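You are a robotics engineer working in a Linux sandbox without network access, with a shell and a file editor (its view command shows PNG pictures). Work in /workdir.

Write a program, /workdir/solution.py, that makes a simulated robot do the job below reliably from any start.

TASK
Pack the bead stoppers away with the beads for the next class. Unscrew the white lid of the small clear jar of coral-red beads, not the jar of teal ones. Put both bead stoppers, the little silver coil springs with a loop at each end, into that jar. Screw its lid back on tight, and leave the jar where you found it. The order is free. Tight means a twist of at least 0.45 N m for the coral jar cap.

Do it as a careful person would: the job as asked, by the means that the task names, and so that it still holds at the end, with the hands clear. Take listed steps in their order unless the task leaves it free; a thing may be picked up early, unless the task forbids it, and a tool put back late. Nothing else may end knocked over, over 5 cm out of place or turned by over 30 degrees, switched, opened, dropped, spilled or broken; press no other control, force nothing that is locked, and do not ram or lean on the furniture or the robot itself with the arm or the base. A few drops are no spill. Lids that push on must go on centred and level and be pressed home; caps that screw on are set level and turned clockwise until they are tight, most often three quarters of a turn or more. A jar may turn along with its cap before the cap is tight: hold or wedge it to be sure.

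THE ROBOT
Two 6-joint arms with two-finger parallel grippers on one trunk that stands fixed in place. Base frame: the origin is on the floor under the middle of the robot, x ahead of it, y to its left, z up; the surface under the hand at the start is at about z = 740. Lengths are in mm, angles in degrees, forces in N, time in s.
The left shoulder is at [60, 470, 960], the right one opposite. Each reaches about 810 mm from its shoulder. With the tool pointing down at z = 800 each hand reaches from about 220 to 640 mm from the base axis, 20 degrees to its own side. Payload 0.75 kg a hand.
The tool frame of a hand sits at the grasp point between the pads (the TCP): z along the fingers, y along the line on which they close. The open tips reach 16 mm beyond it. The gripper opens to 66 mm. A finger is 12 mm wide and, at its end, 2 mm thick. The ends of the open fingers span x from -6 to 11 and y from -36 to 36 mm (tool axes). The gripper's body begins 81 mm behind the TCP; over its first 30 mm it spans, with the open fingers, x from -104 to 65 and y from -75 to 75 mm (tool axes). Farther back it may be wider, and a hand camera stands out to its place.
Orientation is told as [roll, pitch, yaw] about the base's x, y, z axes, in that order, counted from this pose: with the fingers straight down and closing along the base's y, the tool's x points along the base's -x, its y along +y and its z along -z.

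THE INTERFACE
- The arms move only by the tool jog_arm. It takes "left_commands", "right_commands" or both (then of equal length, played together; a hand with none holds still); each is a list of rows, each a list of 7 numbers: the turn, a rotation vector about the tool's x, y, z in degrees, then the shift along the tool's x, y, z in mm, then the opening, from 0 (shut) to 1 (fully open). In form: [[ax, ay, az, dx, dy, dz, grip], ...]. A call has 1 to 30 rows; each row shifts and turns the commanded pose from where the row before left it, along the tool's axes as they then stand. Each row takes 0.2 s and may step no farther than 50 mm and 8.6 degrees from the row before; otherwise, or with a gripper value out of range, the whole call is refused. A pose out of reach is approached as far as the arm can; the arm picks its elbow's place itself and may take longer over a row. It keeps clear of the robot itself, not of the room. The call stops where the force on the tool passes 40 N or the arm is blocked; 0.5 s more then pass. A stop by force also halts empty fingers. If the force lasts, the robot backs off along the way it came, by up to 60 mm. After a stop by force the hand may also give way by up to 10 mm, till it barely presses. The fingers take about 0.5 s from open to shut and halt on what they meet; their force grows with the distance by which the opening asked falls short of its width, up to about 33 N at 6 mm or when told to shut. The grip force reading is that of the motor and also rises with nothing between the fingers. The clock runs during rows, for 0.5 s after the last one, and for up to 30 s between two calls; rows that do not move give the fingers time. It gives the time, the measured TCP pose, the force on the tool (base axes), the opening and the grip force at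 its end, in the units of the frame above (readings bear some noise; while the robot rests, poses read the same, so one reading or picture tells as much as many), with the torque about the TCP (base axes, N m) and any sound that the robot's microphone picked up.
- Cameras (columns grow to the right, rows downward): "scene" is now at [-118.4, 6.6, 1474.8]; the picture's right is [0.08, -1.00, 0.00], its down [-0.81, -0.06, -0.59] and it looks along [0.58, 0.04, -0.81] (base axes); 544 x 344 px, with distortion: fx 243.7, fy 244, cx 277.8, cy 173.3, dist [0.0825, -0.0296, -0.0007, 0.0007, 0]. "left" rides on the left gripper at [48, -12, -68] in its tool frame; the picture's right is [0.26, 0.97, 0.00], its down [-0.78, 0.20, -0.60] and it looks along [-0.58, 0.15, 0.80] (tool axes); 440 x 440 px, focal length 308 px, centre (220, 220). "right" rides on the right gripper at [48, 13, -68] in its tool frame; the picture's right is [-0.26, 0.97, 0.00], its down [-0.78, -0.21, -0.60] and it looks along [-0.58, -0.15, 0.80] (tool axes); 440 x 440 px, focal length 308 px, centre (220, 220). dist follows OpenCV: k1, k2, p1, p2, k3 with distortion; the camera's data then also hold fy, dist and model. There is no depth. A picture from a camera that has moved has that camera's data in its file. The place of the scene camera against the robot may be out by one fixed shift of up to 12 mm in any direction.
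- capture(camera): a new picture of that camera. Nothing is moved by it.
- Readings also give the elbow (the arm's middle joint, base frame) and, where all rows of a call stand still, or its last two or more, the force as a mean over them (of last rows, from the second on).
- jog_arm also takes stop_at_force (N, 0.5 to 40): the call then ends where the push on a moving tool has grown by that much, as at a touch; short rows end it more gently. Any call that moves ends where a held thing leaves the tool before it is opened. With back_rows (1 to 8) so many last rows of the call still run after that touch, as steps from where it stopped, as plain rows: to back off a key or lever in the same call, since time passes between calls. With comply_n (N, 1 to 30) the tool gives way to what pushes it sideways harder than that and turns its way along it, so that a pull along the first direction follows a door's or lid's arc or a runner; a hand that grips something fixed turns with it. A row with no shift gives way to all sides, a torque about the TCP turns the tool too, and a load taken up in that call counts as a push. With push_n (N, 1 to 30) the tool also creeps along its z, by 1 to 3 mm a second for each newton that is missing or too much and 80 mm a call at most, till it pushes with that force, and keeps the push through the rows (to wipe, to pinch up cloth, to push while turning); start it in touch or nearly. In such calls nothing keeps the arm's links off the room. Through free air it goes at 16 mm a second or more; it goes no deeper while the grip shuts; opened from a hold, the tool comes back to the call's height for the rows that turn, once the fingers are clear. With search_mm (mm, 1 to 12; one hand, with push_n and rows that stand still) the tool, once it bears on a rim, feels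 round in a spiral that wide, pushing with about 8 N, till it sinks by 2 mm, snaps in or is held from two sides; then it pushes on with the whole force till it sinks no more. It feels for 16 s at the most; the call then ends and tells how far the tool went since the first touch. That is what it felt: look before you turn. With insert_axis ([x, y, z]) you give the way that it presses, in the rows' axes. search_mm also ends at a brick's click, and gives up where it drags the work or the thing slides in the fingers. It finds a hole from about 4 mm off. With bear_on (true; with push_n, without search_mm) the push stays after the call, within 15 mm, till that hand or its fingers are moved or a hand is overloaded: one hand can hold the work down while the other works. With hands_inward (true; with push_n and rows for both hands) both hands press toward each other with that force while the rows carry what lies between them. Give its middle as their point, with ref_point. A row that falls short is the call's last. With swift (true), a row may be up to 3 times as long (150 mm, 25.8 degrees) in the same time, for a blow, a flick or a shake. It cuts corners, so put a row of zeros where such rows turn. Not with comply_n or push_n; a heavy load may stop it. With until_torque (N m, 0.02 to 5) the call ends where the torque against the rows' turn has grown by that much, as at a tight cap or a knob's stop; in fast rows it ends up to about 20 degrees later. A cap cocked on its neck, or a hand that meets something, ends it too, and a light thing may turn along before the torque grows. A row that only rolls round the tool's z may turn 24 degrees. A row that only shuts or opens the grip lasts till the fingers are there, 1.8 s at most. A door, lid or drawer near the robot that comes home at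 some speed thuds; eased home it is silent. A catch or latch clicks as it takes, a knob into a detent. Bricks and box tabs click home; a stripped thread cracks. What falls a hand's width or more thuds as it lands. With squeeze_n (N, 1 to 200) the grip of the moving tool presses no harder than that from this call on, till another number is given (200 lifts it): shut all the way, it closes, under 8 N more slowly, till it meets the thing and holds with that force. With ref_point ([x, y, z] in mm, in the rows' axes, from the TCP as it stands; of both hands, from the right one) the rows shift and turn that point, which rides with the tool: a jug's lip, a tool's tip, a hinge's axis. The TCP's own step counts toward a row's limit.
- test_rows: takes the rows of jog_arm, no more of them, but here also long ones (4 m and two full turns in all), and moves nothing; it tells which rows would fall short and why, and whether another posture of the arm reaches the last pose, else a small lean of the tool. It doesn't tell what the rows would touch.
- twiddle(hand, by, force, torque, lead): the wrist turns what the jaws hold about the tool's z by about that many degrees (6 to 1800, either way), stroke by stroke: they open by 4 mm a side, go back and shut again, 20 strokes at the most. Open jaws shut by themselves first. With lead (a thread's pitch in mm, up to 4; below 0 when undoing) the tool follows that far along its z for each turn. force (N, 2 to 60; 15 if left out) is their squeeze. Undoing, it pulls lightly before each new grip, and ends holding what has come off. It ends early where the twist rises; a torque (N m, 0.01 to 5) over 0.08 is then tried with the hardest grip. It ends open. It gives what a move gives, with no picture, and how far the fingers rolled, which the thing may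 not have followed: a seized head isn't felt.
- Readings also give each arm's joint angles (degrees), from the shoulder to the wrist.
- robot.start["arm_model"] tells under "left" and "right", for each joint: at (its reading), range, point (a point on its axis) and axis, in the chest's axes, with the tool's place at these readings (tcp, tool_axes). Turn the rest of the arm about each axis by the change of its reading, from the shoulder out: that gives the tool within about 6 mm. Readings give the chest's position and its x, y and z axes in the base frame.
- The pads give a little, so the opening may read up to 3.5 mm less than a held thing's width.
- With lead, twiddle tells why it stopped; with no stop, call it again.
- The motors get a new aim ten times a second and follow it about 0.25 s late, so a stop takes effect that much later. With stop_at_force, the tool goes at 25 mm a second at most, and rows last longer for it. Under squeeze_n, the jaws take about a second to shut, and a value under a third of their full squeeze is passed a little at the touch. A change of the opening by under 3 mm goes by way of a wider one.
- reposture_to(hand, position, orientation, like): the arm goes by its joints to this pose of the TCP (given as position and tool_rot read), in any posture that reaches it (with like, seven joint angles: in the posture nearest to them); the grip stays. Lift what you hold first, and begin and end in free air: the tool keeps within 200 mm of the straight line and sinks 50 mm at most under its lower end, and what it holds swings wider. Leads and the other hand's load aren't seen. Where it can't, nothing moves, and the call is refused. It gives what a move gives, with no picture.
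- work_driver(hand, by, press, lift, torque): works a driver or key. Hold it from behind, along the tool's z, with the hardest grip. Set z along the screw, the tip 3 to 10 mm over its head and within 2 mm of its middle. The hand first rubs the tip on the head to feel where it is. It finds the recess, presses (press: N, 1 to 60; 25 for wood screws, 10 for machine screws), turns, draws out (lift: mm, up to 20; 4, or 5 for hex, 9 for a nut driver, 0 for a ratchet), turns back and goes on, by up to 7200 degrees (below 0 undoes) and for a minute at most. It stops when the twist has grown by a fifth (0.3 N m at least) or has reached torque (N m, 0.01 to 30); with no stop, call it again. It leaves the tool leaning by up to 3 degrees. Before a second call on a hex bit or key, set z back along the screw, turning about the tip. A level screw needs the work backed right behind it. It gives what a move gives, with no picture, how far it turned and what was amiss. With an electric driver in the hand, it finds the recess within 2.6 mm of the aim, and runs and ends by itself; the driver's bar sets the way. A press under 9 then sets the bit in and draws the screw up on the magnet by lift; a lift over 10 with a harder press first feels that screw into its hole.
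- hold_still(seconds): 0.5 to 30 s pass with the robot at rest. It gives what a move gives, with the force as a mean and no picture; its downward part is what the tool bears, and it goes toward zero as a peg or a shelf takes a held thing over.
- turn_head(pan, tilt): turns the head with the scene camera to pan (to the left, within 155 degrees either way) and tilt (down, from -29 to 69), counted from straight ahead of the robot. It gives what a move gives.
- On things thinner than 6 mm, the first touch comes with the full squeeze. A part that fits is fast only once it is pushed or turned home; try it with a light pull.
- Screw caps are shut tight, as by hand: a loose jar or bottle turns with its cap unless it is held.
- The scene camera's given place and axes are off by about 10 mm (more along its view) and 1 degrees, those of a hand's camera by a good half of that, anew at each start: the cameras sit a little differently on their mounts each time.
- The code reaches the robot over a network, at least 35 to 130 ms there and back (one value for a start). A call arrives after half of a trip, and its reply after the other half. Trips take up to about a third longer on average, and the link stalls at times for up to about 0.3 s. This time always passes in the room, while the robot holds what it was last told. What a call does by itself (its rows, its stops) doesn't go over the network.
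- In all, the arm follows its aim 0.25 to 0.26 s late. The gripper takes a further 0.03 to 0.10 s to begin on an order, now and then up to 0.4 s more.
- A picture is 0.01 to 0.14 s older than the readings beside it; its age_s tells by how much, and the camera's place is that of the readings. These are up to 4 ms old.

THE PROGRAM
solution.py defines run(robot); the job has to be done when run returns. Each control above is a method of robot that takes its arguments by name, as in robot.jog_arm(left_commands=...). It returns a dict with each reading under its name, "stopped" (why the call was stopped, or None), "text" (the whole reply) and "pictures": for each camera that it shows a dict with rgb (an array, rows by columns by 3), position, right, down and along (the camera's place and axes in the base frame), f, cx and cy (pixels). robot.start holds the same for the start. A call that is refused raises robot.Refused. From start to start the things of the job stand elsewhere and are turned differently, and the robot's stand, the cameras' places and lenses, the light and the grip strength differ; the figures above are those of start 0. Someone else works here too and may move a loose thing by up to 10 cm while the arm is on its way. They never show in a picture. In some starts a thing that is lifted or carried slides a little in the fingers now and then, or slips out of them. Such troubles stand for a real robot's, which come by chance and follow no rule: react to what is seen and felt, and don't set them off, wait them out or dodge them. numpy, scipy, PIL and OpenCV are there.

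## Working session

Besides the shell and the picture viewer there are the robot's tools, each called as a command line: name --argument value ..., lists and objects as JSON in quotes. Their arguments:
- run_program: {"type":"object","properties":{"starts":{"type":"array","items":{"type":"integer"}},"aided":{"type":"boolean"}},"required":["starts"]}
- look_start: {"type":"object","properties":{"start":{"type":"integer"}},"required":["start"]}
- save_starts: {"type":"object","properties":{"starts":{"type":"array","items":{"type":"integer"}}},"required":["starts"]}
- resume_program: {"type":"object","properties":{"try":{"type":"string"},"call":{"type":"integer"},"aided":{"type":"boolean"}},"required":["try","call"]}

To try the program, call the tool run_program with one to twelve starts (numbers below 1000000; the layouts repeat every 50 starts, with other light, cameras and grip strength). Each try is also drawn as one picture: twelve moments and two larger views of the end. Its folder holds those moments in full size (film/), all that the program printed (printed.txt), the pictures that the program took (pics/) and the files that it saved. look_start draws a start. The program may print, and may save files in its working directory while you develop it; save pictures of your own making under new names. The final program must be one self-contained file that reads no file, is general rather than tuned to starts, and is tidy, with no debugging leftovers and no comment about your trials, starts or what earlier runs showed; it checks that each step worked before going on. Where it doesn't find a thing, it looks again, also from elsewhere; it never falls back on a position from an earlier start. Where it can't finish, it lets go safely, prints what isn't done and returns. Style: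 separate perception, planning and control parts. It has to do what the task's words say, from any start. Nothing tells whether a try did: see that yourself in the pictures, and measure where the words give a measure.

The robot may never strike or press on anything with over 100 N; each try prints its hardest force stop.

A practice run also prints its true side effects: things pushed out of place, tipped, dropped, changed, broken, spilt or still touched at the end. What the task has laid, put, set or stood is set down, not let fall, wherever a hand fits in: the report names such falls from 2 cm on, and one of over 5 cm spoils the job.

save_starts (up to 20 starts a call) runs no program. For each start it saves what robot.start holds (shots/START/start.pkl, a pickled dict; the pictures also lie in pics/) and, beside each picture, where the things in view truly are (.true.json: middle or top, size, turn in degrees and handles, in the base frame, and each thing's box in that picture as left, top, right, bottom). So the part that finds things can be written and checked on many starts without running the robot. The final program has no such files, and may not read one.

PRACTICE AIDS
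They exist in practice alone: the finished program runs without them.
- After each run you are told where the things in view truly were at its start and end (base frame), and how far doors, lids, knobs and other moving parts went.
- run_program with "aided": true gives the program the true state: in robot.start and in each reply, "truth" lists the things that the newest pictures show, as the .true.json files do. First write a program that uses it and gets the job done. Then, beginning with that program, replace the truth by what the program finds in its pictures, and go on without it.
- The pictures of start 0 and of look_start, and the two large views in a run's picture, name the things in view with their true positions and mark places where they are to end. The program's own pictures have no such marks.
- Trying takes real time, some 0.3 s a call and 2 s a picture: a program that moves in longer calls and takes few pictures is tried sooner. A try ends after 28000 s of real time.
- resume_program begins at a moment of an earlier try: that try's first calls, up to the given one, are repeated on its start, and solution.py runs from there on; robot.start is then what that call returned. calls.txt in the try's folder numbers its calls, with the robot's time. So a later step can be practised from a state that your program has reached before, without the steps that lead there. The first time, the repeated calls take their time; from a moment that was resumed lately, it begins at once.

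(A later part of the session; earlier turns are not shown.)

```bash
cd /workdir && cat src/25_stoppers.py src/30_planning.py
```

```text
# --- The stoppers ----------------------------------------------------------------------------------------------------

class Stopper:
    """The middle of a stopper's coil, the bearing of its axis and how well the picture fits a stopper."""

    def __init__(self, centre, heading, score):
        self.centre, self.heading, self.score = np.array(centre, float), heading, score


def stopper_filters(heading, pitch, size):
    """Filters at pitch mm a pixel: for each half of the coil, for each loop and for the bare table around them."""
    half = int(25 * size / pitch)
    rows, columns = np.mgrid[-half:half + 1, -half:half + 1] * pitch / size
    c, s = np.cos(np.radians(heading)), np.sin(np.radians(heading))
    along, across = c * columns + s * rows, c * rows - s * columns

    def mean_over(weight):
        return (weight / weight.sum()).astype(np.float32)

    def soft(distance):
        return np.clip(0.5 - distance / pitch, 0, 1)

    off_coil = np.maximum(np.abs(along) - COIL_LENGTH / 2, np.abs(across) - COIL_RADIUS)
    off_wire = np.mean(LOOP_RADII) * np.abs(
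        np.hypot((np.abs(along) - LOOP_ALONG) / LOOP_RADII[0], (across - LOOP_ACROSS) / LOOP_RADII[1]) - 1)
    beside_coil = mean_over(soft(np.abs(off_coil - 2.6) - 1.6))
    coils, loops = [], []
    for end in (-1, 1):
        beyond = (off_coil > 1.5) & (end * along > 0)
        coils.append(mean_over(soft(off_coil + 0.4) * soft(-end * along)) - beside_coil)
        loops.append(mean_over(np.exp(-(off_wire / 0.9) ** 2) * beyond) - mean_over(soft(np.abs(off_wire - 2.8) - 0.9) * beyond))
    return coils, loops, mean_over((off_coil > 4) & (off_wire > 3) & (np.hypot(along / 25, (across - 2) / 18) < 1))


class TopView:
    """A square of a level plane as seen from above: how dark and how metallic each spot is against the wood."""

    def __init__(self, view, centre, half_width, pitch):
        steps = np.arange(-half_width, half_width + pitch / 2, pitch)
        self.points = centre + np.stack([*np.meshgrid(steps, steps), np.zeros((len(steps),) * 2)], -1)
        self.pitch = pitch
        pixels = view.project(self.points).astype(np.float32)
        clear = cv2.remap(view.clear_mask(2).astype(np.uint8), pixels, None, cv2.INTER_NEAREST) > 0
        clear &= view.camera.inward(self.points)[..., 2] > 30
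        rgb = cv2.remap(view.rgb, pixels, None, cv2.INTER_LINEAR, borderMode=cv2.BORDER_REPLICATE)
        rgb[~clear] = np.median(rgb[clear], 0) if clear.any() else 0
        wood = cv2.medianBlur(rgb.astype(np.uint8), 2 * int(14 / pitch) + 1).astype(np.float32) + 5
        ratio = (rgb + 5) / wood
        self.dark = np.clip(1 - ratio[..., 0], -0.1, 0.7) * clear
        self.metal = np.clip(ratio[..., 2] - ratio[..., 0], -0.05, 0.4) * clear
        self.clutter = np.where(clear, np.clip(np.abs(self.dark) + np.abs(self.metal) - 0.08, 0, 0.4), 0.2)
        self.on_wood = clear & (wood[..., 0] > 1.08 * wood[..., 2])

    def score(self, heading, size=1.0, alone=False):
        """How well each spot fits a stopper at that heading; with alone, one that has bare table all around it."""
        coils, loops, around = stopper_filters(heading, self.pitch, size)
        coil = np.minimum(*[cv2.filter2D(self.dark + 0.7 * self.metal, -1, half) for half in coils])
        loop = np.minimum(*[cv2.filter2D(self.metal, -1, wire) for wire in loops])
        score = np.sqrt(np.clip(coil, 0, None) * np.clip(loop + 0.01, 0, None))
        return (score - 1.5 * cv2.filter2D(self.clutter, -1, around) if alone else score) * self.on_wood


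def find_stoppers(view, centre, half_width, least_score, alone=True):
    """The stoppers that lie in a square about centre, at its height; the clearest first."""
    top = TopView(view, centre, half_width + 25, 1.0 if half_width > 70 else 0.6)
    headings = np.arange(0, 360, 15)
    scores = np.array([top.score(heading, alone=alone) for heading in headings])
    best, found = scores.max(0) * (np.abs(top.points - centre).max(2) <= half_width), []
    while best.max() > least_score:
        spot = np.unravel_index(best.argmax(), best.shape)
        found.append(Stopper(top.points[spot], headings[scores[(slice(None), *spot)].argmax()], best[spot]))
        best[np.linalg.norm(top.points - top.points[spot], axis=2) < 20] = 0
    return found


def track_stopper(view, guess, spread):
    """The stopper near the guess in a close picture, with its distance taken from its size; None if it isn't there."""
    found = find_stoppers(view, guess.centre, spread, 0.08, alone=False)
    if not found:
        return None
    top = TopView(view, found[0].centre, 34, 0.4)
    near = np.linalg.norm(top.points - found[0].centre, axis=2) < 5

    def fit(heading, size):
        score = top.score(heading, size) * near
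        return score.max(), heading, size, top.points[np.unravel_index(score.argmax(), score.shape)]

    score, heading, size, point = fit(found[0].heading, 1.0)
    for sizes, turns in ((np.arange(0.86, 1.15, 0.04), (-9, 0, 9)), (np.arange(0.97, 1.035, 0.01), (-3, 0, 3))):
        score, heading, size, point = max((fit(heading + a, size * b) for a in turns for b in sizes), key=lambda f: f[0])
    return Stopper(view.camera.p + (point - view.camera.p) / size, heading, score) if score > 0.11 else None


# ---------------------------------------------------------------------------------------------------------------------
# Planning
# ---------------------------------------------------------------------------------------------------------------------

JAR_IN_HAND = np.array([PAD_X, 0.0, 10.0])      # where the held point of each thing lies in the tool frame
LID_IN_HAND = Lid([0.0, 0.0, 9.3], -UP)
COIL_IN_HAND = np.array([PAD_X, 0.0, TIP_Z - COIL_RADIUS])
MOUTH_IN_SIGHT = np.array([14.0, 0.0, 60.0])    # just ahead of the fingers and well within the camera's picture
HOLD_UNDER_LID, HOLD_PITCH = 40.0, 9.0
PICK_OPENING = 25.0
TRAVEL_Z = LID_Z + 45.0                         # at this height a hand passes over the jar
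LONGEST_SHIFT = 26.0                            # the jar stands safely this far toward a corner of its block
ROLL_RANGE = 163.0


def reaches(kinematics, pose, stretch=0.945):
    """Whether the arm gets there clear of its stops and within that share of its length, so that it can move finely."""
    if np.linalg.norm(pose.advanced(-kinematics.hand_length).p - kinematics.shoulder) > stretch * kinematics.arm_length:
        return False
    joints = kinematics.posture(pose)
    within = np.all((joints > kinematics.limits[:, 0] + 4) & (joints < kinematics.limits[:, 1] - 4))
    return within and np.linalg.norm(kinematics.forward(joints).p - pose.p) < 1


def jar_clearance(pose, opening, jar):
    """How far the hand stays from the jar and its block on its way straight down to pose."""
    def box(*spans):
        return list(itertools.product(*(np.linspace(low, high, int((high - low) / 15) + 2) for low, high in spans)))

    fingers = [finger_section(opening, side, back) for side in (-1, 1) for back in range(0, 100, 5)]
    body, camera = box((-104, 65), (-75, 75), (-180, -81)), box((25, 75), (-40, 40), (-81, -55))
    points = pose.outward(np.vstack([*fingers, body, camera])) - jar
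    beside_jar = np.hypot(np.linalg.norm(points[:, :2], axis=1) - JAR_RADIUS, np.clip(points[:, 2] - LID_HEIGHT, 0, None))
    beside_block = np.abs(points[:, :2]).max(1) - BLOCK_SIZE / 2
    inside = (np.linalg.norm(points[:, :2], axis=1) < JAR_RADIUS) & (points[:, 2] < LID_HEIGHT)
    return np.where(inside, 0.0, np.where(points[:, 2] < 10 - JAR_HEIGHT, beside_block, beside_jar)).min()


def facing(kinematics, point, pitch):
    """Tool axes with the fingers pointing from the shoulder toward point, that many degrees below level."""
    return attitude(0, pitch - 90, bearing(point - kinematics.shoulder))


def at_travel_height(pose):
    return pose.shifted(UP * max(TRAVEL_Z - pose.p[2], 0.0))


def plan_view(kinematics, mount, point, distance):
    """A pose from which the camera sees point, clear of the fingers and as steeply as it can: from that distance, or
    from farther off if the hand would be too low."""
    sight = mount.R @ unit(np.array([0.0, -0.25, 1.0]))
    for pitch in range(110, 35, -5):
        pose = Pose.placing(mount.p + distance * sight, point, facing(kinematics, point, pitch))
        ray = pose.R @ sight
        pose = pose.shifted(ray * max(TRAVEL_Z - 10 - pose.p[2], 0.0) / ray[2])
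        if reaches(kinematics, pose):
            return pose
    return None


def plan_survey(xs, ys, z, first):
    """A grid of points to look at, each the nearest to the one before."""
    points, route = [np.array([x, y, z]) for x in xs for y in ys], [first]
    while points:
        route.append(points.pop(int(np.argmin(np.linalg.norm(np.array(points) - route[-1], axis=1)))))
    return route[1:]


def plan_jar_grip(kinematics, lid_centre):
    """The hand around the jar's wall, from the side."""
    return Pose.placing(JAR_IN_HAND, lid_centre - UP * HOLD_UNDER_LID, facing(kinematics, lid_centre, HOLD_PITCH))


def plan_jar_shift(kinematics, lid_centre, lean):
    """The least shift of the jar that lets this arm hold it, as a vector."""
    for distance in np.arange(0, LONGEST_SHIFT + 1, 2.0):
        shift = distance * unit(np.sign(kinematics.shoulder - lid_centre) * [1, 1, 0])
        grip = plan_jar_grip(kinematics, lid_centre + shift)
        if reaches(kinematics, Pose(grip.p, lean.T @ grip.R), stretch=0.97):
            break
    return shift


def plan_lid_grip(hand, lid, in_hand=LID_IN_HAND):
    """The pose, rolled as the hand is now, that brings in_hand (in the tool frame) onto lid."""
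    return Pose.placing(in_hand.centre, lid.centre, turn_onto(hand.R @ in_hand.axis, lid.axis) @ hand.R)


def pick_pose(stopper, axes):
    """The fingers on both sides of the coil, with these axes relative to the stopper's heading."""
    return Pose.placing(COIL_IN_HAND, stopper.centre, turn(UP * stopper.heading) @ axes)


def plan_pick(kinematics, stopper, jar):
    """The axes for pick_pose that are as upright as the reach and the jar allow; None if there are none."""
    usual = facing(kinematics, stopper.centre, 90)[:, 0] @ turn(UP * stopper.heading)
    choices = []
    for along, across, roll in itertools.product(range(-45, 46, 5), range(-40, 41, 5), (0, 180)):
        axes = attitude(across, 0, 0) @ turn([0, along, 0]) @ turn(UP * roll)
        choices.append((abs(along) + 2.5 * abs(across) - 12 * usual @ axes[:, 0], axes))
    choices.sort(key=lambda choice: choice[0])
    for stretch, least_clearance in ((0.945, 20), (0.97, 6)):
        for _, axes in choices:
            pose = pick_pose(stopper, axes)
            if reaches(kinematics, pose, stretch) and jar_clearance(pose, PICK_OPENING, jar) > least_clearance:
                return axes
    return None


def stopper_points(stopper):
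    """Points on the outside of the stopper's coil (the first 24) and loops."""
    c, s, zero = ring(1.0, 12).T
    parts = [np.c_[zero + end * COIL_LENGTH / 2, COIL_RADIUS * c, COIL_RADIUS * s] for end in (-1, 1)]
    parts += [np.c_[end * LOOP_ALONG + LOOP_RADII[0] * c, LOOP_ACROSS + LOOP_RADII[1] * s, zero] for end in (-1, 1)]
    return Pose(stopper.centre, turn(UP * stopper.heading)).outward(np.vstack(parts))


def plan_release_pitch(kinematics, mouth):
    """A slant at which the arm reaches over the jar's mouth and a stopper goes in end first."""
    for pitch in range(46, 19, -3):
        if reaches(kinematics, Pose.placing(COIL_IN_HAND, mouth, facing(kinematics, mouth, pitch))):
            break
    return pitch


def plan_release(mouth, axes, load, opening):
    """The pose with the load (points in the tool frame) centred in the jar, as deep as the opened fingers can go."""
    spread = load @ axes.T
    over_rim = Pose(mouth - (spread.min(0) + spread.max(0)) / 2, axes)
    fingers = np.vstack([finger_section(opening, side, back) for side in (-1, 1) for back in range(62)])
    fingers = over_rim.outward(fingers) - mouth
    over_wall = np.linalg.norm(fingers[:, :2], axis=1) > MOUTH_RADIUS - 2.0
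    return over_rim.shifted(UP * (3.0 - fingers[over_wall, 2].min()))
```

```bash
cd /workdir && cat src/40_control.py
```

```text
# ---------------------------------------------------------------------------------------------------------------------
# Control
# ---------------------------------------------------------------------------------------------------------------------

class Rig:
    """The robot with its latest readings."""

    def __init__(self, robot):
        self.robot, self.reading = robot, dict(robot.start)

    def call(self, control, **arguments):
        reply = getattr(self.robot, control)(**arguments)
        self.reading.update({key: value for key, value in reply.items() if key != "pictures"})
        return reply

    def picture(self, camera):
        return self.call("capture", camera=camera)["pictures"][camera]

    def scene_view(self):
        picture = self.picture("scene")
        return View(picture, stated_camera(picture))


class Arm:
    """One arm with its gripper and camera.

    Friction holds each joint still until its aim is far enough ahead of it. The arm learns that lead for both
    directions, adds it to every move and takes it back afterwards, so that the joints don't creep. The hand's true
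    attitude differs from the one that is read; lean is the turn between the two, as last measured by the camera.
    """

    ROW_SHIFT, ROW_TURN, ROWS = 45.0, 8.0, 30
    END_MARGINS = np.outer([1.0, 0.4, 1.0, 1.0, 1.0, 6.0], [1, -1])
    LONGEST_LEAD = np.array([1.0, 3.0, 3.0, 2.0, 3.0, 2.0])

    def __init__(self, rig, side):
        self.rig, self.side = rig, side
        self.kinematics = Kinematics(rig.robot.start, side)
        self.lean, self.grip = np.eye(3), 1.0
        self.aim, self.idle_lead, self.band_scale = self.read_pose, np.zeros(6), np.ones(6)
        self.stated_mount = self.read_pose.inverse() @ stated_camera(rig.robot.start["pictures"][side])
        self.mount = None

    def read(self, name):
        return self.rig.reading[f"{self.side}_{name}"]

    @property
    def read_pose(self):
        return Pose(self.read("position"), attitude(*self.read("tool_rot")))

    @property
    def pose(self):
        pose = self.read_pose
        return Pose(pose.p, self.lean @ pose.R)

    @property
    def joints(self):
        return self.kinematics.inverse(self.read_pose, np.array(self.read("joint angles"))[self.kinematics.moving])

    @property
    def opening(self):
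        return self.read("opening")

    @property
    def twist(self):
        """The torque against a clockwise turn, as seen from above."""
        return self.read("ft_torque")[2]

    def as_read(self, pose):
        return Pose(pose.p, self.lean.T @ pose.R)

    def look(self):
        return View(self.rig.picture(self.side), self.pose @ self.mount, self.pose, self.opening)

    def level_by(self, lid):
        """Correct the hand's attitude by a lid that is known to be level; gives the lid in the corrected frame."""
        in_hand = lid.seen_from(self.pose)
        self.lean = turn_onto(lid.axis, UP) @ self.lean
        return in_hand.carried_by(self.pose)

    def _dead_band(self):
        reach = np.linalg.norm((self.pose.p - self.kinematics.shoulder)[:2])
        return np.array([0.1, 0.5 + 0.0012 * reach, 0.4, 0.28, 0.3, 0.15])

    def _rows(self, aims):
        """Rows through these aims, none of them longer than a row may be."""
        rows = []
        for aim in aims:
            start, spin = self.aim, turn_vector(aim.R @ self.aim.R.T)
            count = int(max(np.linalg.norm(aim.p - start.p) / self.ROW_SHIFT, np.linalg.norm(spin) / self.ROW_TURN)) + 1
            for share in np.arange(1, count + 1) / count:
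                following = Pose(start.p + share * (aim.p - start.p), turn(share * spin) @ start.R)
                step = self.aim.inverse() @ following
                rows.append([*turn_vector(step.R), *step.p, self.grip])
                self.aim = following
        return rows

    def play(self, rows, **options):
        """Run rows; gives the reason if they ended early."""
        for first in range(0, len(rows), self.ROWS):
            batch = np.array(rows[first:first + self.ROWS], float).tolist()
            reply = self.rig.call("jog_arm", **{f"{self.side}_commands": batch}, **options)
            stopped = reply["stopped"] or next((key for key in reply if "out of reach" in key), None)
            if stopped:
                self.aim = self.read_pose
                return stopped
        return None

    def _aim_at(self, joints):
        return self.kinematics.forward(np.clip(joints, *(self.kinematics.limits + self.END_MARGINS).T))

    def _follow(self, path, pressing=False, **options):
        """Go through a list of joint angles, allowing for friction. Unless the move is to end pressing on something,
        relax afterwards and learn from where the joints come to rest."""
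        band, start = self._dead_band(), self.joints
        aims, previous, way = [], start, np.zeros(6)
        for joints in path:
            way = np.clip(way + (joints - previous) / 0.08, -1, 1)
            aims.append(self._aim_at(joints + self.idle_lead + band * self.band_scale * way))
            previous = joints
        aims += [aims[-1]] * 2
        if pressing:
            return self.play(self._rows(aims), **options)
        stopped = self.play(self._rows(aims + [self._aim_at(previous + self.idle_lead)]), **options)
        if not stopped:
            short = np.where(np.abs(way) > 0.99, previous - self.joints, 0.0)
            widening = np.where(np.abs(previous - start) < 3, 0.4 * short * way, 0.0)
            scale = np.clip(self.band_scale + widening / band, 0.6, 1.6)
            lead = self.idle_lead + 0.9 * short - (scale - self.band_scale) * band * way
            self.band_scale, self.idle_lead = scale, np.clip(lead, -self.LONGEST_LEAD, self.LONGEST_LEAD)
        return stopped

    def move(self, target, step=25.0, **options):
        """Move along a straight line, by step mm a row."""
        start, target = self.read_pose, self.as_read(target)
        spin = turn_vector(target.R @ start.R.T)
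        count = int(max(np.linalg.norm(target.p - start.p) / step, np.linalg.norm(spin) / 6.5)) + 1
        path = [self.joints]
        for share in np.arange(1, count + 1) / count:
            waypoint = Pose(start.p + share * (target.p - start.p), turn(share * spin) @ start.R)
            path.append(self.kinematics.inverse(waypoint, path[-1]))
        return self._follow(path[1:], **options)

    def swing_joints(self, goal):
        """Move all joints evenly to goal; a stop on the way is tried once more."""
        for _ in range(2):
            start, here, there = self.joints, self.read_pose, self.kinematics.forward(goal)
            count = int(max(np.abs(goal - start).max() / 6, np.linalg.norm(there.p - here.p) / 28,
                            np.linalg.norm(turn_vector(there.R @ here.R.T)) / 6)) + 1
            if not self._follow([start + (goal - start) * share for share in np.arange(1, count + 1) / count]):
                return
        raise Failure(f"the {self.side} arm is blocked")

    def swing(self, target):
        """Move by the joints into the arm's plain posture for target."""
        self.swing_joints(self.kinematics.posture(self.as_read(target)))

    def settle(self, target, within=1.2, step=25.0, tries=6):
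        """Move straight to target and correct what is left; tells whether it came near."""
        stops = 0
        for _ in range(tries):
            miss = self.pose.inverse() @ target
            if stops > 1 or np.linalg.norm(miss.p) < within and np.linalg.norm(turn_vector(miss.R)) < 0.7 * within:
                break
            stops += bool(self.move(target, step))
        return np.linalg.norm(self.pose.p - target.p) < 2.5 * within

    def roll(self, angle, lead=0.0, pace=7.5, **options):
        """Turn the wrist about the tool's z, going along it by lead mm for each whole turn."""
        count = int(abs(angle) / pace) + 1
        step = Pose(UP * lead * angle / 360 / count, turn(UP * angle / count))
        for _ in range(count):
            self.aim = self.aim @ step
        return self.play([[0, 0, angle / count, *step.p, self.grip]] * count, **options)

    def feel_round(self, width, push):
        """Press along the tool's z and feel round in a spiral until what is held sinks in."""
        self.play([[0, 0, 0, 0, 0, 0, self.grip]] * 3, push_n=push, search_mm=width)
        self.aim = self.read_pose

    def set_grip(self, opening):
        self.grip = float(np.clip(opening / FULL_OPENING, 0, 1))
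        self.play([[0, 0, 0, 0, 0, 0, self.grip]] * 2)

    def calibrate_camera(self):
        """Find where the camera truly sits on the hand, trying other backgrounds if need be."""
        picture = self.rig.robot.start["pictures"][self.side]
        for roll in (25, -50, 75, -100, None):
            self.mount = calibrate_mount(picture, self.stated_mount, FULL_OPENING)
            if self.mount is not None:
                return
            if roll is not None:
                self.set_grip(FULL_OPENING)
                self.roll(roll)
                picture = self.rig.picture(self.side)
        raise Failure(f"the {self.side} camera doesn't show its fingers")
```

```bash
cd /workdir && cat src/50_task.py
```

```text
# ---------------------------------------------------------------------------------------------------------------------
# The job
# ---------------------------------------------------------------------------------------------------------------------

STOPPER_COUNT = 2
THREAD_PITCH, THREAD_TURN = 3.5, 255.0
SEATED_HEIGHT = 3.5                     # of a lid that rests on the neck, over its place when closed
TIGHT_TORQUE, TORQUE_MARGIN = 0.45, 0.15


class LostSight(Failure):
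    """A thing is not where it was last seen."""


class Mark:
    """The middle of the closed lid as an arm finds it in one posture, with the hand's lean there."""

    def __init__(self, arm, centre):
        self.arm, self.centre, self.lean = arm, centre, arm.lean

    def recall(self, drift=0.0):
        self.arm.lean = self.lean
        return self.centre + drift


def see_lid(arm, guess, spread):
    for _ in range(2):
        lid = find_lid(arm.look(), guess, spread)
        if lid is not None:
            return lid
        spread += 10
    raise LostSight(f"the {arm.side} camera doesn't find the lid")


class Jar:
    """Finding, holding, opening and closing the jar."""

    def __init__(self, rig, left, right):
        self.rig, self.left, self.right = rig, left, right
        self.front = self.side = self.mouth = self.top = None       # marks for the four postures at the jar
        self.front_pose = self.release_pitch = None                 # the left hand's stand-off, and its slant at the mouth
        self.seat = None                                            # the closed lid, in the holding left hand's frame
        self.home = None                                            # where the right hand first found the lid
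        self.drift = np.zeros(3)                                    # how far the jar has moved since it was marked
        self.lid_state = "untouched"

    @property
    def centre(self):
        return self.top.centre + self.drift

    # --- Finding it --------------------------------------------------------------------------------------------------

    def guesses(self):
        """Places where the lid may be: from the head's camera first, then from a sweep of the left hand."""
        def within_reach(view):
            places = [place + UP * BEADS_UNDER_LID for place, _ in coral_patches(view, LID_Z - BEADS_UNDER_LID)]
            return [place for place in places if np.linalg.norm(place - left.kinematics.shoulder) < 850 and
                    np.linalg.norm(place - self.right.kinematics.shoulder) < 700]

        left = self.left
        yield from within_reach(self.rig.scene_view())
        for pan in (-20, 10):
            self.rig.call("turn_head", pan=pan, tilt=55)
            yield from within_reach(self.rig.scene_view())
        for point in plan_survey((330, 470), (-200, 0, 200), LID_Z, left.pose.p):
            self.park_right(point)
            left.swing(plan_view(left.kinematics, left.mount, point, 300))
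            yield from within_reach(left.look())

    def find(self):
        """Find the white lid over the coral beads with the left camera."""
        left = self.left
        for guess in self.guesses():
            pose = plan_view(left.kinematics, left.mount, guess - UP * 20, 230)
            if pose is None:
                continue
            self.park_right(guess)
            left.swing(pose)
            view = left.look()
            beads = locate_beads(view, guess - UP * BEADS_UNDER_LID, 150)
            lid = beads is not None and find_lid(view, Lid(beads + UP * BEADS_UNDER_LID), 35)
            if lid:
                return left.level_by(lid)
        raise Failure("the jar of coral beads wasn't found")

    def park_right(self, place):
        """Swing the right hand about its shoulder to the right of that place, out of the left hand's way."""
        right = self.right
        offset = (place - right.kinematics.shoulder)[:2]
        goal = bearing(offset) - np.degrees(250 / np.linalg.norm(offset))
        swing = goal - bearing(right.pose.p - right.kinematics.shoulder)
        if swing < -1:
            right.swing_joints(right.joints + [swing * right.kinematics.axes[0][2], 0, 0, 0, 0, 0])

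    def mark_mouth(self, lid):
        """While the lid is on and easy to see, note where the jar is for the postures that will fill it."""
        left = self.left
        self.front_pose = plan_view(left.kinematics, left.mount, lid.centre - UP * 30, 200)
        left.swing(self.front_pose)
        left.settle(self.front_pose, 3)
        view = left.look()
        lid = find_lid(view, lid, 25)
        beads = lid and locate_beads(view, lid.centre - UP * BEADS_UNDER_LID, 30)
        if beads is None:
            raise LostSight("the left camera doesn't find the jar")
        self.front = Mark(left, beads + UP * BEADS_UNDER_LID)
        lid = left.level_by(lid)
        self.release_pitch = plan_release_pitch(left.kinematics, lid.centre)
        for farther, spread in ((15, 20), (0, 8)):
            axes = left.lean @ facing(left.kinematics, lid.centre, self.release_pitch)
            left.swing(Pose.placing(MOUTH_IN_SIGHT + UP * farther, lid.centre, axes))
            lid = left.level_by(see_lid(left, lid, spread))
        self.mouth, self.drift = Mark(left, lid.centre), np.zeros(3)
        left.swing(self.front_pose)

    def inspect(self):
        """See from the front where the open jar stands now; gives that view and where the beads are in it."""
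        left = self.left
        expected = self.front.recall(self.drift) - UP * BEADS_UNDER_LID
        for _ in range(3):
            pose = self.front_pose.shifted(self.drift)
            left.swing(pose)
            left.settle(pose, 2.5)
            view = left.look()
            beads = locate_beads(view, expected, 130)
            if beads is not None:
                surprise = np.linalg.norm(beads - expected)
                self.drift, expected = self.drift + beads - expected, beads
                if surprise < 8:
                    return view, beads
        raise Failure("the open jar is no longer in sight")

    # --- The left hand on the jar ------------------------------------------------------------------------------------

    def go_beside(self, lid):
        """Bring the left hand level with the jar, short of it; gives the lid as seen from there."""
        left = self.left
        grip = plan_jar_grip(left.kinematics, lid.centre)
        left.swing(grip.advanced(-115).shifted(UP * 25))
        left.settle(grip.advanced(-80), 4)
        view = left.look()
        beads = nearest_beads(view, lid.centre - UP * BEADS_UNDER_LID)
        if np.linalg.norm(beads - lid.centre) > 110:
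            raise LostSight("the jar isn't in front of the left hand")
        left.settle(plan_jar_grip(left.kinematics, beads + UP * BEADS_UNDER_LID).advanced(-75), 8)
        return left.level_by(see_lid(left, Lid(beads + UP * BEADS_UNDER_LID), 25))

    def hold_closed(self, lid):
        left = self.left
        for back, within in ((24, 2.0), (0, 1.5)):
            left.settle(plan_jar_grip(left.kinematics, lid.centre).advanced(-back), within, step=12)
            lid = left.level_by(see_lid(left, lid, 7))
        self.clasp(lid.centre)
        self.seat = see_lid(left, lid, 5).seen_from(left.pose)
        self.side = Mark(left, left.pose.outward(self.seat.centre))

    def hold_open(self):
        left = self.left
        centre = self.side.recall(self.drift)
        grip = plan_jar_grip(left.kinematics, centre)
        left.swing(grip.advanced(-115).shifted(UP * 25))
        for back, within in ((65, 4.0), (24, 1.5)):
            left.settle(grip.advanced(-back), within)
        self.clasp(centre)
        self.seat = Lid(left.pose.inward(centre) * [1, 0, 1] + self.seat.centre * [0, 1, 0], self.seat.axis)

    def clasp(self, centre):
        left = self.left
        grip = plan_jar_grip(left.kinematics, centre)
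        left.settle(grip, 1.3, step=8)
        if np.linalg.norm(left.pose.p - grip.p) > 5:
            raise LostSight("the left hand doesn't get round the jar")
        left.set_grip(0)
        if abs(left.opening - 2 * JAR_RADIUS) > 7:
            raise LostSight("the left hand missed the jar")

    def unclasp(self):
        left = self.left
        held = left.pose
        left.set_grip(FULL_OPENING)
        left.move(held.advanced(-65), step=12)
        left.move(held.advanced(-115).shifted(UP * 50))

    # --- The right hand on the lid -----------------------------------------------------------------------------------

    def grip_lid(self, lid, roll):
        """Take the lid from above, with the wrist at that roll."""
        right = self.right
        if np.linalg.norm(right.pose.p - lid.centre) > 60:
            right.swing(Pose(lid.centre + UP * 70, facing(right.kinematics, lid.centre, 90)))
            lid = right.level_by(see_lid(right, lid, 35))
        right.roll(roll - right.joints[5], pace=20)
        for back, within, spread in ((24, 2.0, 10), (0, 1.2, 6)):
            right.settle(plan_lid_grip(right.pose, lid).advanced(-back), within, step=10)
            lid = see_lid(right, lid, spread)
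        right.settle(plan_lid_grip(right.pose, lid), 1.2)
        right.set_grip(0)
        if abs(right.opening - 2 * LID_RADIUS) > 5:
            raise LostSight("the right hand missed the lid")
        return lid

    def let_go_of_lid(self, height):
        self.right.set_grip(FULL_OPENING)
        self.right.move(self.right.pose.advanced(-height), step=8)

    def regrip_lid(self, roll):
        lid = self.lid_in_hand().carried_by(self.right.pose)
        self.let_go_of_lid(20)
        self.grip_lid(lid, roll)

    def lid_in_hand(self):
        """The held lid in the right hand's frame."""
        right = self.right
        if right.opening < 40:
            raise Failure("the lid has slipped out of the right hand")
        lid = find_lid(right.look(), LID_IN_HAND.carried_by(right.pose), 12, tilt_spread=10)
        return lid.seen_from(right.pose) if lid else LID_IN_HAND

    def lid_over_seat(self, height):
        """The place at that height over the closed lid's, and the lid as the left camera sees it (or None)."""
        seat = self.seat.carried_by(self.left.pose)
        goal = Lid(seat.centre + seat.axis * height, seat.axis)
        return goal, find_lid(self.left.look(), goal, 12, tilt_spread=3)

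    def lid_lies_at(self, height, within):
        goal, lid = self.lid_over_seat(height)
        return lid is not None and abs(lid.centre[2] - goal.centre[2]) < within and angle_between(lid.axis, goal.axis) < 4

    def shift(self, shift):
        """Set the closed jar, which the right hand holds by its lid, down a little to one side."""
        right = self.right
        start = right.pose
        right.settle(start.shifted(UP * 5), 2, step=3)
        right.settle(start.shifted(UP * 5 + shift), 1.5, step=5)
        right.move(start.shifted(shift - UP * 2), step=2, pressing=True)

    # --- Opening -----------------------------------------------------------------------------------------------------

    def open(self):
        for attempts_left in (2, 1, 0):
            try:
                self.take_hold()
                break
            except LostSight:
                self.let_go()
                if not attempts_left:
                    raise
        self.unscrew()
        self.right.move(self.right.pose.shifted(UP * 20), step=10)
        self.park_right(self.top.centre)
        self.unclasp()

    def take_hold(self):
        """Get the jar into the left hand and its lid into the right one."""
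        left = self.left
        lid = self.find()
        from_above, from_side = Mark(left, lid.centre), Mark(left, self.go_beside(lid).centre)
        shift = plan_jar_shift(left.kinematics, from_side.centre, left.lean)
        left.move(left.pose.advanced(-40).shifted(UP * 25))
        if shift.any():
            found = self.grip_lid(lid, 0).centre
            self.home = found if self.home is None else self.home
            self.shift(shift)
            self.let_go_of_lid(60)
            self.park_right(lid.centre)
        self.mark_mouth(Lid(from_above.recall(shift)))
        self.hold_closed(self.go_beside(Lid(from_side.recall(shift))))
        self.top = Mark(self.right, self.grip_lid(Lid(from_above.centre + shift), ROLL_RANGE).centre)
        self.home = self.top.centre if self.home is None else self.home

    def unscrew(self):
        right = self.right
        self.lid_state = "loose"
        for _ in range(3):
            right.roll(-ROLL_RANGE - right.joints[5], THREAD_PITCH)
            turned = right.pose
            right.move(turned.advanced(-11), step=3)
            goal, lid = self.lid_over_seat(13)
            if lid and lid.centre[2] > goal.centre[2] - 6:
                self.lid_state = "off"
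                return
            right.move(turned, step=3, pressing=True)
            self.regrip_lid(ROLL_RANGE)
        raise Failure("the lid doesn't come off")

    # --- Closing -----------------------------------------------------------------------------------------------------

    def close(self):
        self.hold_open()
        for _ in range(3):
            self.seat_lid()
            if self.screw_on():
                return
            self.unscrew()
        raise Failure("the lid doesn't go on straight")

    def seat_lid(self):
        """Bring the lid over the jar, line it up by the left camera and set it on the neck."""
        right = self.right
        centre = self.top.recall(self.drift)
        in_hand = self.lid_in_hand()
        if np.linalg.norm(right.pose.p - centre) > 60:
            over = Pose(centre + UP * 35, facing(right.kinematics, centre, 90))
            right.swing_joints(np.r_[right.kinematics.posture(right.as_read(over))[:5], -ROLL_RANGE])
            in_hand = self.lid_in_hand()
        right.settle(plan_lid_grip(right.pose, Lid(centre + UP * 15), in_hand), 2, step=8)
        for _ in range(3):
            miss = self.line_up_lid(in_hand)
            right.move(right.pose.shifted(miss - UP * 11), step=2, pressing=True)
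            self.lid_state = "loose"
            if self.lid_lies_at(SEATED_HEIGHT, 2.0):
                break
            right.feel_round(3.0, push=7.0)
            if self.lid_lies_at(SEATED_HEIGHT, 2.0):
                break
            right.move(right.pose.shifted(UP * 8), step=3)
        else:
            raise Failure("the lid doesn't sit on the neck")
        in_hand = self.lid_in_hand()
        if np.linalg.norm(in_hand.centre[:2]) > 2.5 or angle_between(in_hand.axis, LID_IN_HAND.axis) > 4:
            right.roll(20, THREAD_PITCH)
            self.regrip_lid(-ROLL_RANGE)

    def line_up_lid(self, in_hand):
        """Bring the lid level and 11 mm over its closed place; gives the shift that is still missing."""
        right = self.right
        for tries_left in range(4, -1, -1):
            goal, lid = self.lid_over_seat(11)
            if lid is None:
                raise Failure("the left camera doesn't find the lid over the jar")
            miss = goal.centre - lid.centre
            if not tries_left or np.linalg.norm(miss[:2]) < 0.9 and angle_between(lid.axis, goal.axis) < 1.5:
                return miss
            target = Lid(right.pose.outward(in_hand.centre) + miss, goal.axis)
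            right.settle(plan_lid_grip(right.pose, target, Lid(in_hand.centre, right.pose.R.T @ lid.axis)), 0.9, step=5)

    def screw_on(self):
        """Turn the lid clockwise until it is tight; tells whether it went down straight."""
        right = self.right
        turned, drag = 0.0, 0.2
        while turned < 2.5 * THREAD_TURN:
            if right.joints[5] > ROLL_RANGE - 25:
                self.regrip_lid(-ROLL_RANGE)
            start = right.joints[5]
            room, free = ROLL_RANGE - 15 - start, THREAD_TURN - 50 - turned
            if free > 10:
                stopped = right.roll(min(room, free), THREAD_PITCH, until_torque=0.35)
                drag = drag if stopped else np.clip(right.twist, 0.08, 0.3)
            else:
                stopped = right.roll(room, THREAD_PITCH, pace=3, until_torque=0.25)
            torque = self.tighten(drag) if stopped else 0.0
            if torque > 0.25:
                closed = self.lid_lies_at(0, 2.0)
                if closed and torque > TIGHT_TORQUE:
                    self.lid_state = "tight"
                return closed
            turned += max(right.joints[5] - start, 10)
        return False

    def tighten(self, drag):
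        """Wind the wrist up in small steps; gives the greatest torque beyond its own drag."""
        right = self.right
        start, peak = right.joints[5], 0.0
        for _ in range(25):
            right.roll(0.7)
            peak = max(peak, right.twist - drag)
            if peak > TIGHT_TORQUE + TORQUE_MARGIN or right.joints[5] > start + 9:
                break
        return peak

    def put_home(self):
        """Let go of the closed jar, and set it back if it has strayed from where it was found."""
        right = self.right
        self.let_go_of_lid(25)
        self.unclasp()
        for _ in range(2):
            lid = see_lid(right, Lid(LID_IN_HAND.carried_by(right.pose.advanced(25)).centre), 12)
            if np.linalg.norm((self.home - lid.centre)[:2]) < 5:
                return
            self.shift((self.home - self.grip_lid(lid, 0).centre) * [1, 1, 0])
            self.let_go_of_lid(25)

    def let_go(self):
        """Take both hands away from the jar."""
        if self.right.pose.p[2] < LID_Z + 50:
            self.let_go_of_lid(60)
        if self.left.pose.p[2] < LID_Z and self.left.pose.R[2, 2] > -0.4:
            self.unclasp()


class Packer:
    """Finding the stoppers and putting them into the open jar, with the left hand."""

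    FAINT, CLEAR = 0.055, 0.075         # scores of a stopper from afar

    def __init__(self, arm, jar):
        self.arm, self.jar = arm, jar
        self.hints, self.examined = [], []
        self.packed = 0

    def note(self, view, centre, half_width):
        """Keep what may be stoppers on the table as hints; gives the clear ones."""
        found = find_stoppers(view, np.r_[centre[:2], TABLE_Z + COIL_RADIUS], half_width, self.FAINT)
        for stopper in found:
            known = self.hints + (self.examined if stopper.score < self.CLEAR else [])
            if all(np.linalg.norm(stopper.centre - place) > 40 for place in known):
                self.hints.append(stopper.centre)
        return [stopper for stopper in found if stopper.score > self.CLEAR]

    def search(self):
        """Look at the hinted places, then all over the table, and give each stopper that shows."""
        arm, jar = self.arm, self.jar.centre
        survey = plan_survey(jar[0] + np.array([-70, 80]), jar[1] + np.array([360, 200, 40, -120]), TABLE_Z, jar + [0, 250, 0])
        self.examined = []
        for _ in range(20):
            if not self.hints and not survey:
                return
            point = (self.hints or survey).pop(0)
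            pose = plan_view(arm.kinematics, arm.mount, point, 270)
            if pose is None:
                continue
            self.jar.park_right(point)
            arm.swing(pose)
            self.examined.append(point)
            for stopper in self.note(arm.look(), point, 160)[:1]:
                self.hints = [hint for hint in self.hints if np.linalg.norm(hint - stopper.centre) > 40]
                yield stopper

    def holds_stopper(self):
        return self.arm.grip == 0 and 4.5 < self.arm.opening < 18

    def pick(self, stopper):
        """Pinch the stopper by its coil and lift it; gives its outline in the tool frame, or None."""
        arm = self.arm
        axes = plan_pick(arm.kinematics, stopper, self.jar.centre)
        if axes is None:
            return None
        last_seen = stopper.centre
        arm.swing(at_travel_height(pick_pose(stopper, axes)))
        for height, within, spread in ((60, 4.0, 35), (26, 2.0, 10), (14, 1.5, 6)):
            arm.settle(pick_pose(stopper, axes).shifted(UP * height), within, step=max(12, height / 3), tries=4)
            stopper = track_stopper(arm.look(), stopper, spread)
            if stopper is None:
                self.rise()
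                self.hints.insert(0, last_seen)
                return None
            if arm.opening > PICK_OPENING + 5:
                arm.set_grip(PICK_OPENING)
        pose = pick_pose(stopper, axes)
        arm.settle(pose.shifted(UP * 14), 1.4, step=8, tries=4)
        arm.move(pose.shifted(-UP * 4), step=4, pressing=True)
        arm.set_grip(0)
        load = Pose(np.r_[arm.pose.p[:2], pose.p[2]], arm.pose.R).inward(stopper_points(stopper))
        load[:, 1] -= load[:24, 1].mean()
        if not self.holds_stopper():
            arm.set_grip(PICK_OPENING)
        self.rise()
        if self.holds_stopper():
            return load
        self.hints.insert(0, last_seen)
        return None

    def rise(self):
        arm = self.arm
        if arm.pose.p[2] < TABLE_Z + 50:
            arm.move(arm.pose.shifted(UP * 25), step=8)
        arm.move(at_travel_height(arm.pose))
        if not self.holds_stopper():
            arm.set_grip(FULL_OPENING)

    def put_in(self, load):
        """Lower the stopper into the jar's mouth and let it go; tells whether it was still in the fingers there."""
        arm, jar = self.arm, self.jar
        jar.inspect()
        opening = max(arm.opening + 7, 20.0)
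        mouth = jar.mouth.recall(jar.drift) + UP * RIM_OVER_LID
        pose = plan_release(mouth, arm.lean @ facing(arm.kinematics, mouth, jar.release_pitch), load, opening)
        arm.swing(pose.shifted(UP * 32))
        for height, within, step in ((18, 2.0, 8), (0, 2.5, 5)):
            if self.holds_stopper():
                arm.settle(pose.shifted(UP * height), within, step, tries=4)
        held = self.holds_stopper()
        if held:
            arm.set_grip(opening)
        if arm.pose.p[2] < pose.p[2] + 35:
            arm.move(Pose([*arm.pose.p[:2], pose.p[2] + 35], arm.pose.R), step=8)
        arm.set_grip(FULL_OPENING)
        return held

    def pack(self):
        metal = metal_area(*self.jar.inspect())
        for _ in range(4 * STOPPER_COUNT):
            load = next((load for load in map(self.pick, self.search()) if load is not None), None)
            if load is None:
                return
            self.put_in(load)
            before, metal = metal, metal_area(*self.jar.inspect())
            self.packed += metal > before + 25
            if self.packed == STOPPER_COUNT:
                return


def run(robot):
    rig = Rig(robot)
    left, right = Arm(rig, "left"), Arm(rig, "right")
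    jar = Jar(rig, left, right)
    packer = Packer(left, jar)
    try:
        left.calibrate_camera()
        right.calibrate_camera()
        packer.note(left.look(), np.array([400.0, 100.0]), 220)
        jar.open()
        packer.pack()
        jar.close()
        jar.put_home()
        jar.let_go()
    except (Failure, robot.Refused) as trouble:
        print("Stopped:", trouble)
    print(f"{packer.packed} of {STOPPER_COUNT} stoppers are in the jar; the lid is {jar.lid_state}.")
```

```bash
cd /workdir && cat dev/trace.py dev/dbg.py dev/ev.sh dev/lib.py dev/vw.py; ls runs; ls runs/014_start33
```

```text
import functools as _ft, traceback as _tb
_RIG = []
_ri = Rig.__init__
def _rinit(self, robot): _ri(self, robot); _RIG.append(self)
Rig.__init__ = _rinit
def _short(r):
    if isinstance(r, Lid): return f"lid{r.centre} ax{r.axis[:2]*57.3} s{r.support:.2f}"
    if isinstance(r, Stopper): return f"st{r.centre} h{r.heading} s{r.score:.2f}"
    if isinstance(r, View): return ''
    if isinstance(r, (tuple, list)): return ' '.join(_short(x) for x in r)
    if isinstance(r, np.ndarray): return str(r) if r.size <= 3 else f"mid{r[:24].mean(0)}"
    return f"{r:.2f}" if isinstance(r, (float, np.floating)) else str(r)
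_F = open('trace.txt', 'w')
def note(*a): print(*a, file=_F, flush=True)
def _wrap(name, fn):
    @_ft.wraps(fn)
    def w(*a, **k):
        rig = _RIG[0]
        try: r = fn(*a, **k)
        except Failure as e:
            if not getattr(e, 'told', 0): e.told = 1; note(f"{rig.reading['time']:.0f}", name, 'RAISED', e, f"v{len(LOG)-1}", trs(rig))
            raise
        note(f"{rig.reading['time']:.0f}", name, '' if r is None else _short(r), f"op {rig.reading['left_opening']}/{rig.reading['right_opening']} v{len(LOG)-1}", f"drift{a[0].drift}" if name == 'inspect' else '',
             trs(rig) if name in ('inspect', 'lid_over_seat', 'hold_closed', 'pick', 'lid_in_hand') else '')
        return r
    return w
for _c in (Jar, Packer) + tuple(globals()[n] for n in ('LidHand', 'Rescue') if n in globals()):
    for _n, _f in list(vars(_c).items()):
        if callable(_f) and _n not in ('__init__', 'holds_stopper', 'guesses', 'search', 'rise', 'park_right'): setattr(_c, _n, _wrap(_n, _f))
see_lid = _wrap('see_lid', see_lid); metal_area = _wrap('metal', metal_area)
_settle = Arm.settle
def _s(self, target, within=1.2, *a, **k):
    t, n = self.rig.reading['time'], len(CALLS); r = _settle(self, target, within, *a, **k)
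    note(f"   {self.side[0]} settle<{within} n{len(CALLS)-n} miss{self.pose.p-target.p} q{self.joints[1:3]}", '' if r else 'FAILED'); return r
Arm.settle = _s
_play = Arm.play
_OP = {}
def _p(self, rows, **o):
    r = _play(self, rows, **o); R = self.rig.reading
    if r: note(f"   !! {self.side} {R['time']} {r[:90]} F{self.read('ft_force')} T{self.read('ft_torque')} q{self.joints}")
    if len(rows) == 1 and rows[0][2] and abs(rows[0][2]) < 1: note('   twist', self.read('ft_torque')[2], round(self.joints[5], 1))
    for s in ('left', 'right'):
        g = self.grip if s == self.side else _OP.get(s, (1, 0))[0]
        if s in _OP and _OP[s][0] == g == 0 and abs(_OP[s][1] - R[s + '_opening']) > 0.6: note(f"   ## {s} opening {_OP[s][1]} -> {R[s + '_opening']} at {R['time']} pos {R[s + '_position']}")
        _OP[s] = (g, R[s + '_opening'])
    snd = [l for l in R['text'].split('\n') if _re.search('sound|thud|click|crack|heard|microphone', l)]
    if snd: note('   ## sound', R['time'], snd)
    return r
Arm.play = _p
_track = track_stopper
def track_stopper(view, guess, spread):
    r = _track(view, guess, spread); note('   track', _short(r), r and view.tool.inward(r.centre), f"v{len(LOG)-1}"); return r
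_run = run
def run(robot):
    try: _run(robot)
    finally: dump()


import pickle as _pk, re as _re
np.set_printoptions(suppress=True, linewidth=220, precision=1)
LOG = []
def say(*a): print(*a)
def tr(rig, name): return [t for t in rig.reading.get('truth', []) if t['name'] == name]
def trs(rig):
    return ' '.join(f"{n[-7:]}{t['centre']}y{t['yaw']:.0f}t{t['tilt']}".replace('.0', '') for n in ('coral bead jar', 'coral jar cap', 'spring bead stopper') for t in tr(rig, n))
_look = Arm.look
def _logged_look(self):
    v = _look(self)
    LOG.append(dict(side=self.side, rgb=v.rgb.astype(np.uint8), cam=(v.camera.p, v.camera.R), tool=(v.tool.p, v.tool.R), opening=v.opening,
                    f=v.focal[0], truth=self.rig.reading.get('truth'), time=self.rig.reading['time'], lean=self.lean))
    return v
Arm.look = _logged_look
def dump(): _pk.dump(LOG, open('views.pkl', 'wb'))
CALLS=[]
_call=Rig.call
def _logged_call(self,control,**a):
    r=_call(self,control,**a)
    if control!='capture': CALLS.append(dict(control=control,args=a,reply={k:v for k,v in r.items() if k not in('pictures','truth')}))
    return r
Rig.call=_logged_call
def dump(): _pk.dump(LOG, open('views.pkl', 'wb')); _pk.dump(CALLS, open('calls.pkl', 'wb'))
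#!/bin/sh
# events of a run
for d in /workdir/runs/$1_start*; do echo "== ${d##*/}"; grep -E '!!|##|RAISED|FAILED|track None|lid_lies_at False|regrip| shift|put_in False|tighten|pick  op|metal' $d/trace.txt | grep -v 'torque grew' | sed -E 's/; the commanded.* F/ F/; s/ op .* v/ v/' | awk '/ metal /{m=m" "int($3); next} {print} END{print "metal" m}' | cut -c1-${2:-190}; done
import sys,pickle,json,time,glob
exec(''.join(open('/workdir/src/'+f).read() for f in ('10_head.py','20_perception.py','25_stoppers.py','30_planning.py')))
np.set_printoptions(suppress=True,linewidth=200,precision=1)
def load(run):
    V=[]
    for l in pickle.load(open(glob.glob(f'/workdir/runs/{run}/views.pkl')[0],'rb')):
        v=View(dict(rgb=l['rgb'],f=l['f'],cx=220,cy=220),Pose(*l['cam']),Pose(*l['tool']),l['opening']); v.l=l; V.append(v)
    return V
def true(v,name): return [t for t in (v.l['truth'] or []) if t['name']==name]
def circle(c,r,n=60):
    a=np.linspace(0,2*np.pi,n,endpoint=False); return c+r*np.c_[np.cos(a),np.sin(a),0*a]
def pic(v,pts=(),sc=2,crop=None):
    im=cv2.resize(v.rgb.astype(np.uint8),None,fx=sc,fy=sc,interpolation=cv2.INTER_CUBIC)
    for P,col in zip(pts,[(0,160,0),(0,0,255),(255,0,255),(0,200,200)]*3):
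        for u in np.atleast_2d(v.project(P)): cv2.circle(im,tuple(np.round((u+.5)*sc-.5).astype(int)),1,col,-1)
    return im if crop is None else im[int(crop[1]*sc):int(crop[3]*sc),int(crop[0]*sc):int(crop[2]*sc)]
def show(ims,cols):
    ims=list(ims)
    while len(ims)%cols: ims.append(0*ims[0])
    cv2.imwrite('/workdir/pics/m.png',np.vstack([np.hstack(ims[i:i+cols]) for i in range(0,len(ims),cols)])[...,::-1])
import sys,pickle,numpy as np,cv2
f=sys.argv[1]; cols=int(sys.argv[2]); sc=float(sys.argv[3]); L=pickle.load(open(f,'rb'))
idx=[int(a) for a in sys.argv[4:]] or range(len(L))
ims=[]
for i in idx:
    im=cv2.resize(L[i]['rgb'],None,fx=sc,fy=sc,interpolation=cv2.INTER_AREA if sc<1 else cv2.INTER_CUBIC).copy()
    cv2.putText(im,f"{i}{L[i]['side'][0]} {L[i]['time']:.0f}s",(2,12),0,0.45,(255,255,0),1); ims.append(im)
while len(ims)%cols: ims.append(0*ims[0])
cv2.imwrite('/workdir/pics/m.png',np.vstack([np.hstack(ims[i:i+cols]) for i in range(0,len(ims),cols)])[...,::-1])
print(len(L))
004_start0
005_start0
005_start8
006_start0
006_start58
007_start0
008_start0
008_start8
009_start3
009_start8
010_start0
011_start1
011_start2
011_start8
012_start3
012_start33
012_start35
012_start4
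012_start5
012_start6
013_start5
014_start3
014_start33
014_start35
014_start5
014_start7
014_start9
calls.pkl
calls.txt
film
film.png
pics
printed.txt
solution.py
trace.txt
views.pkl
```

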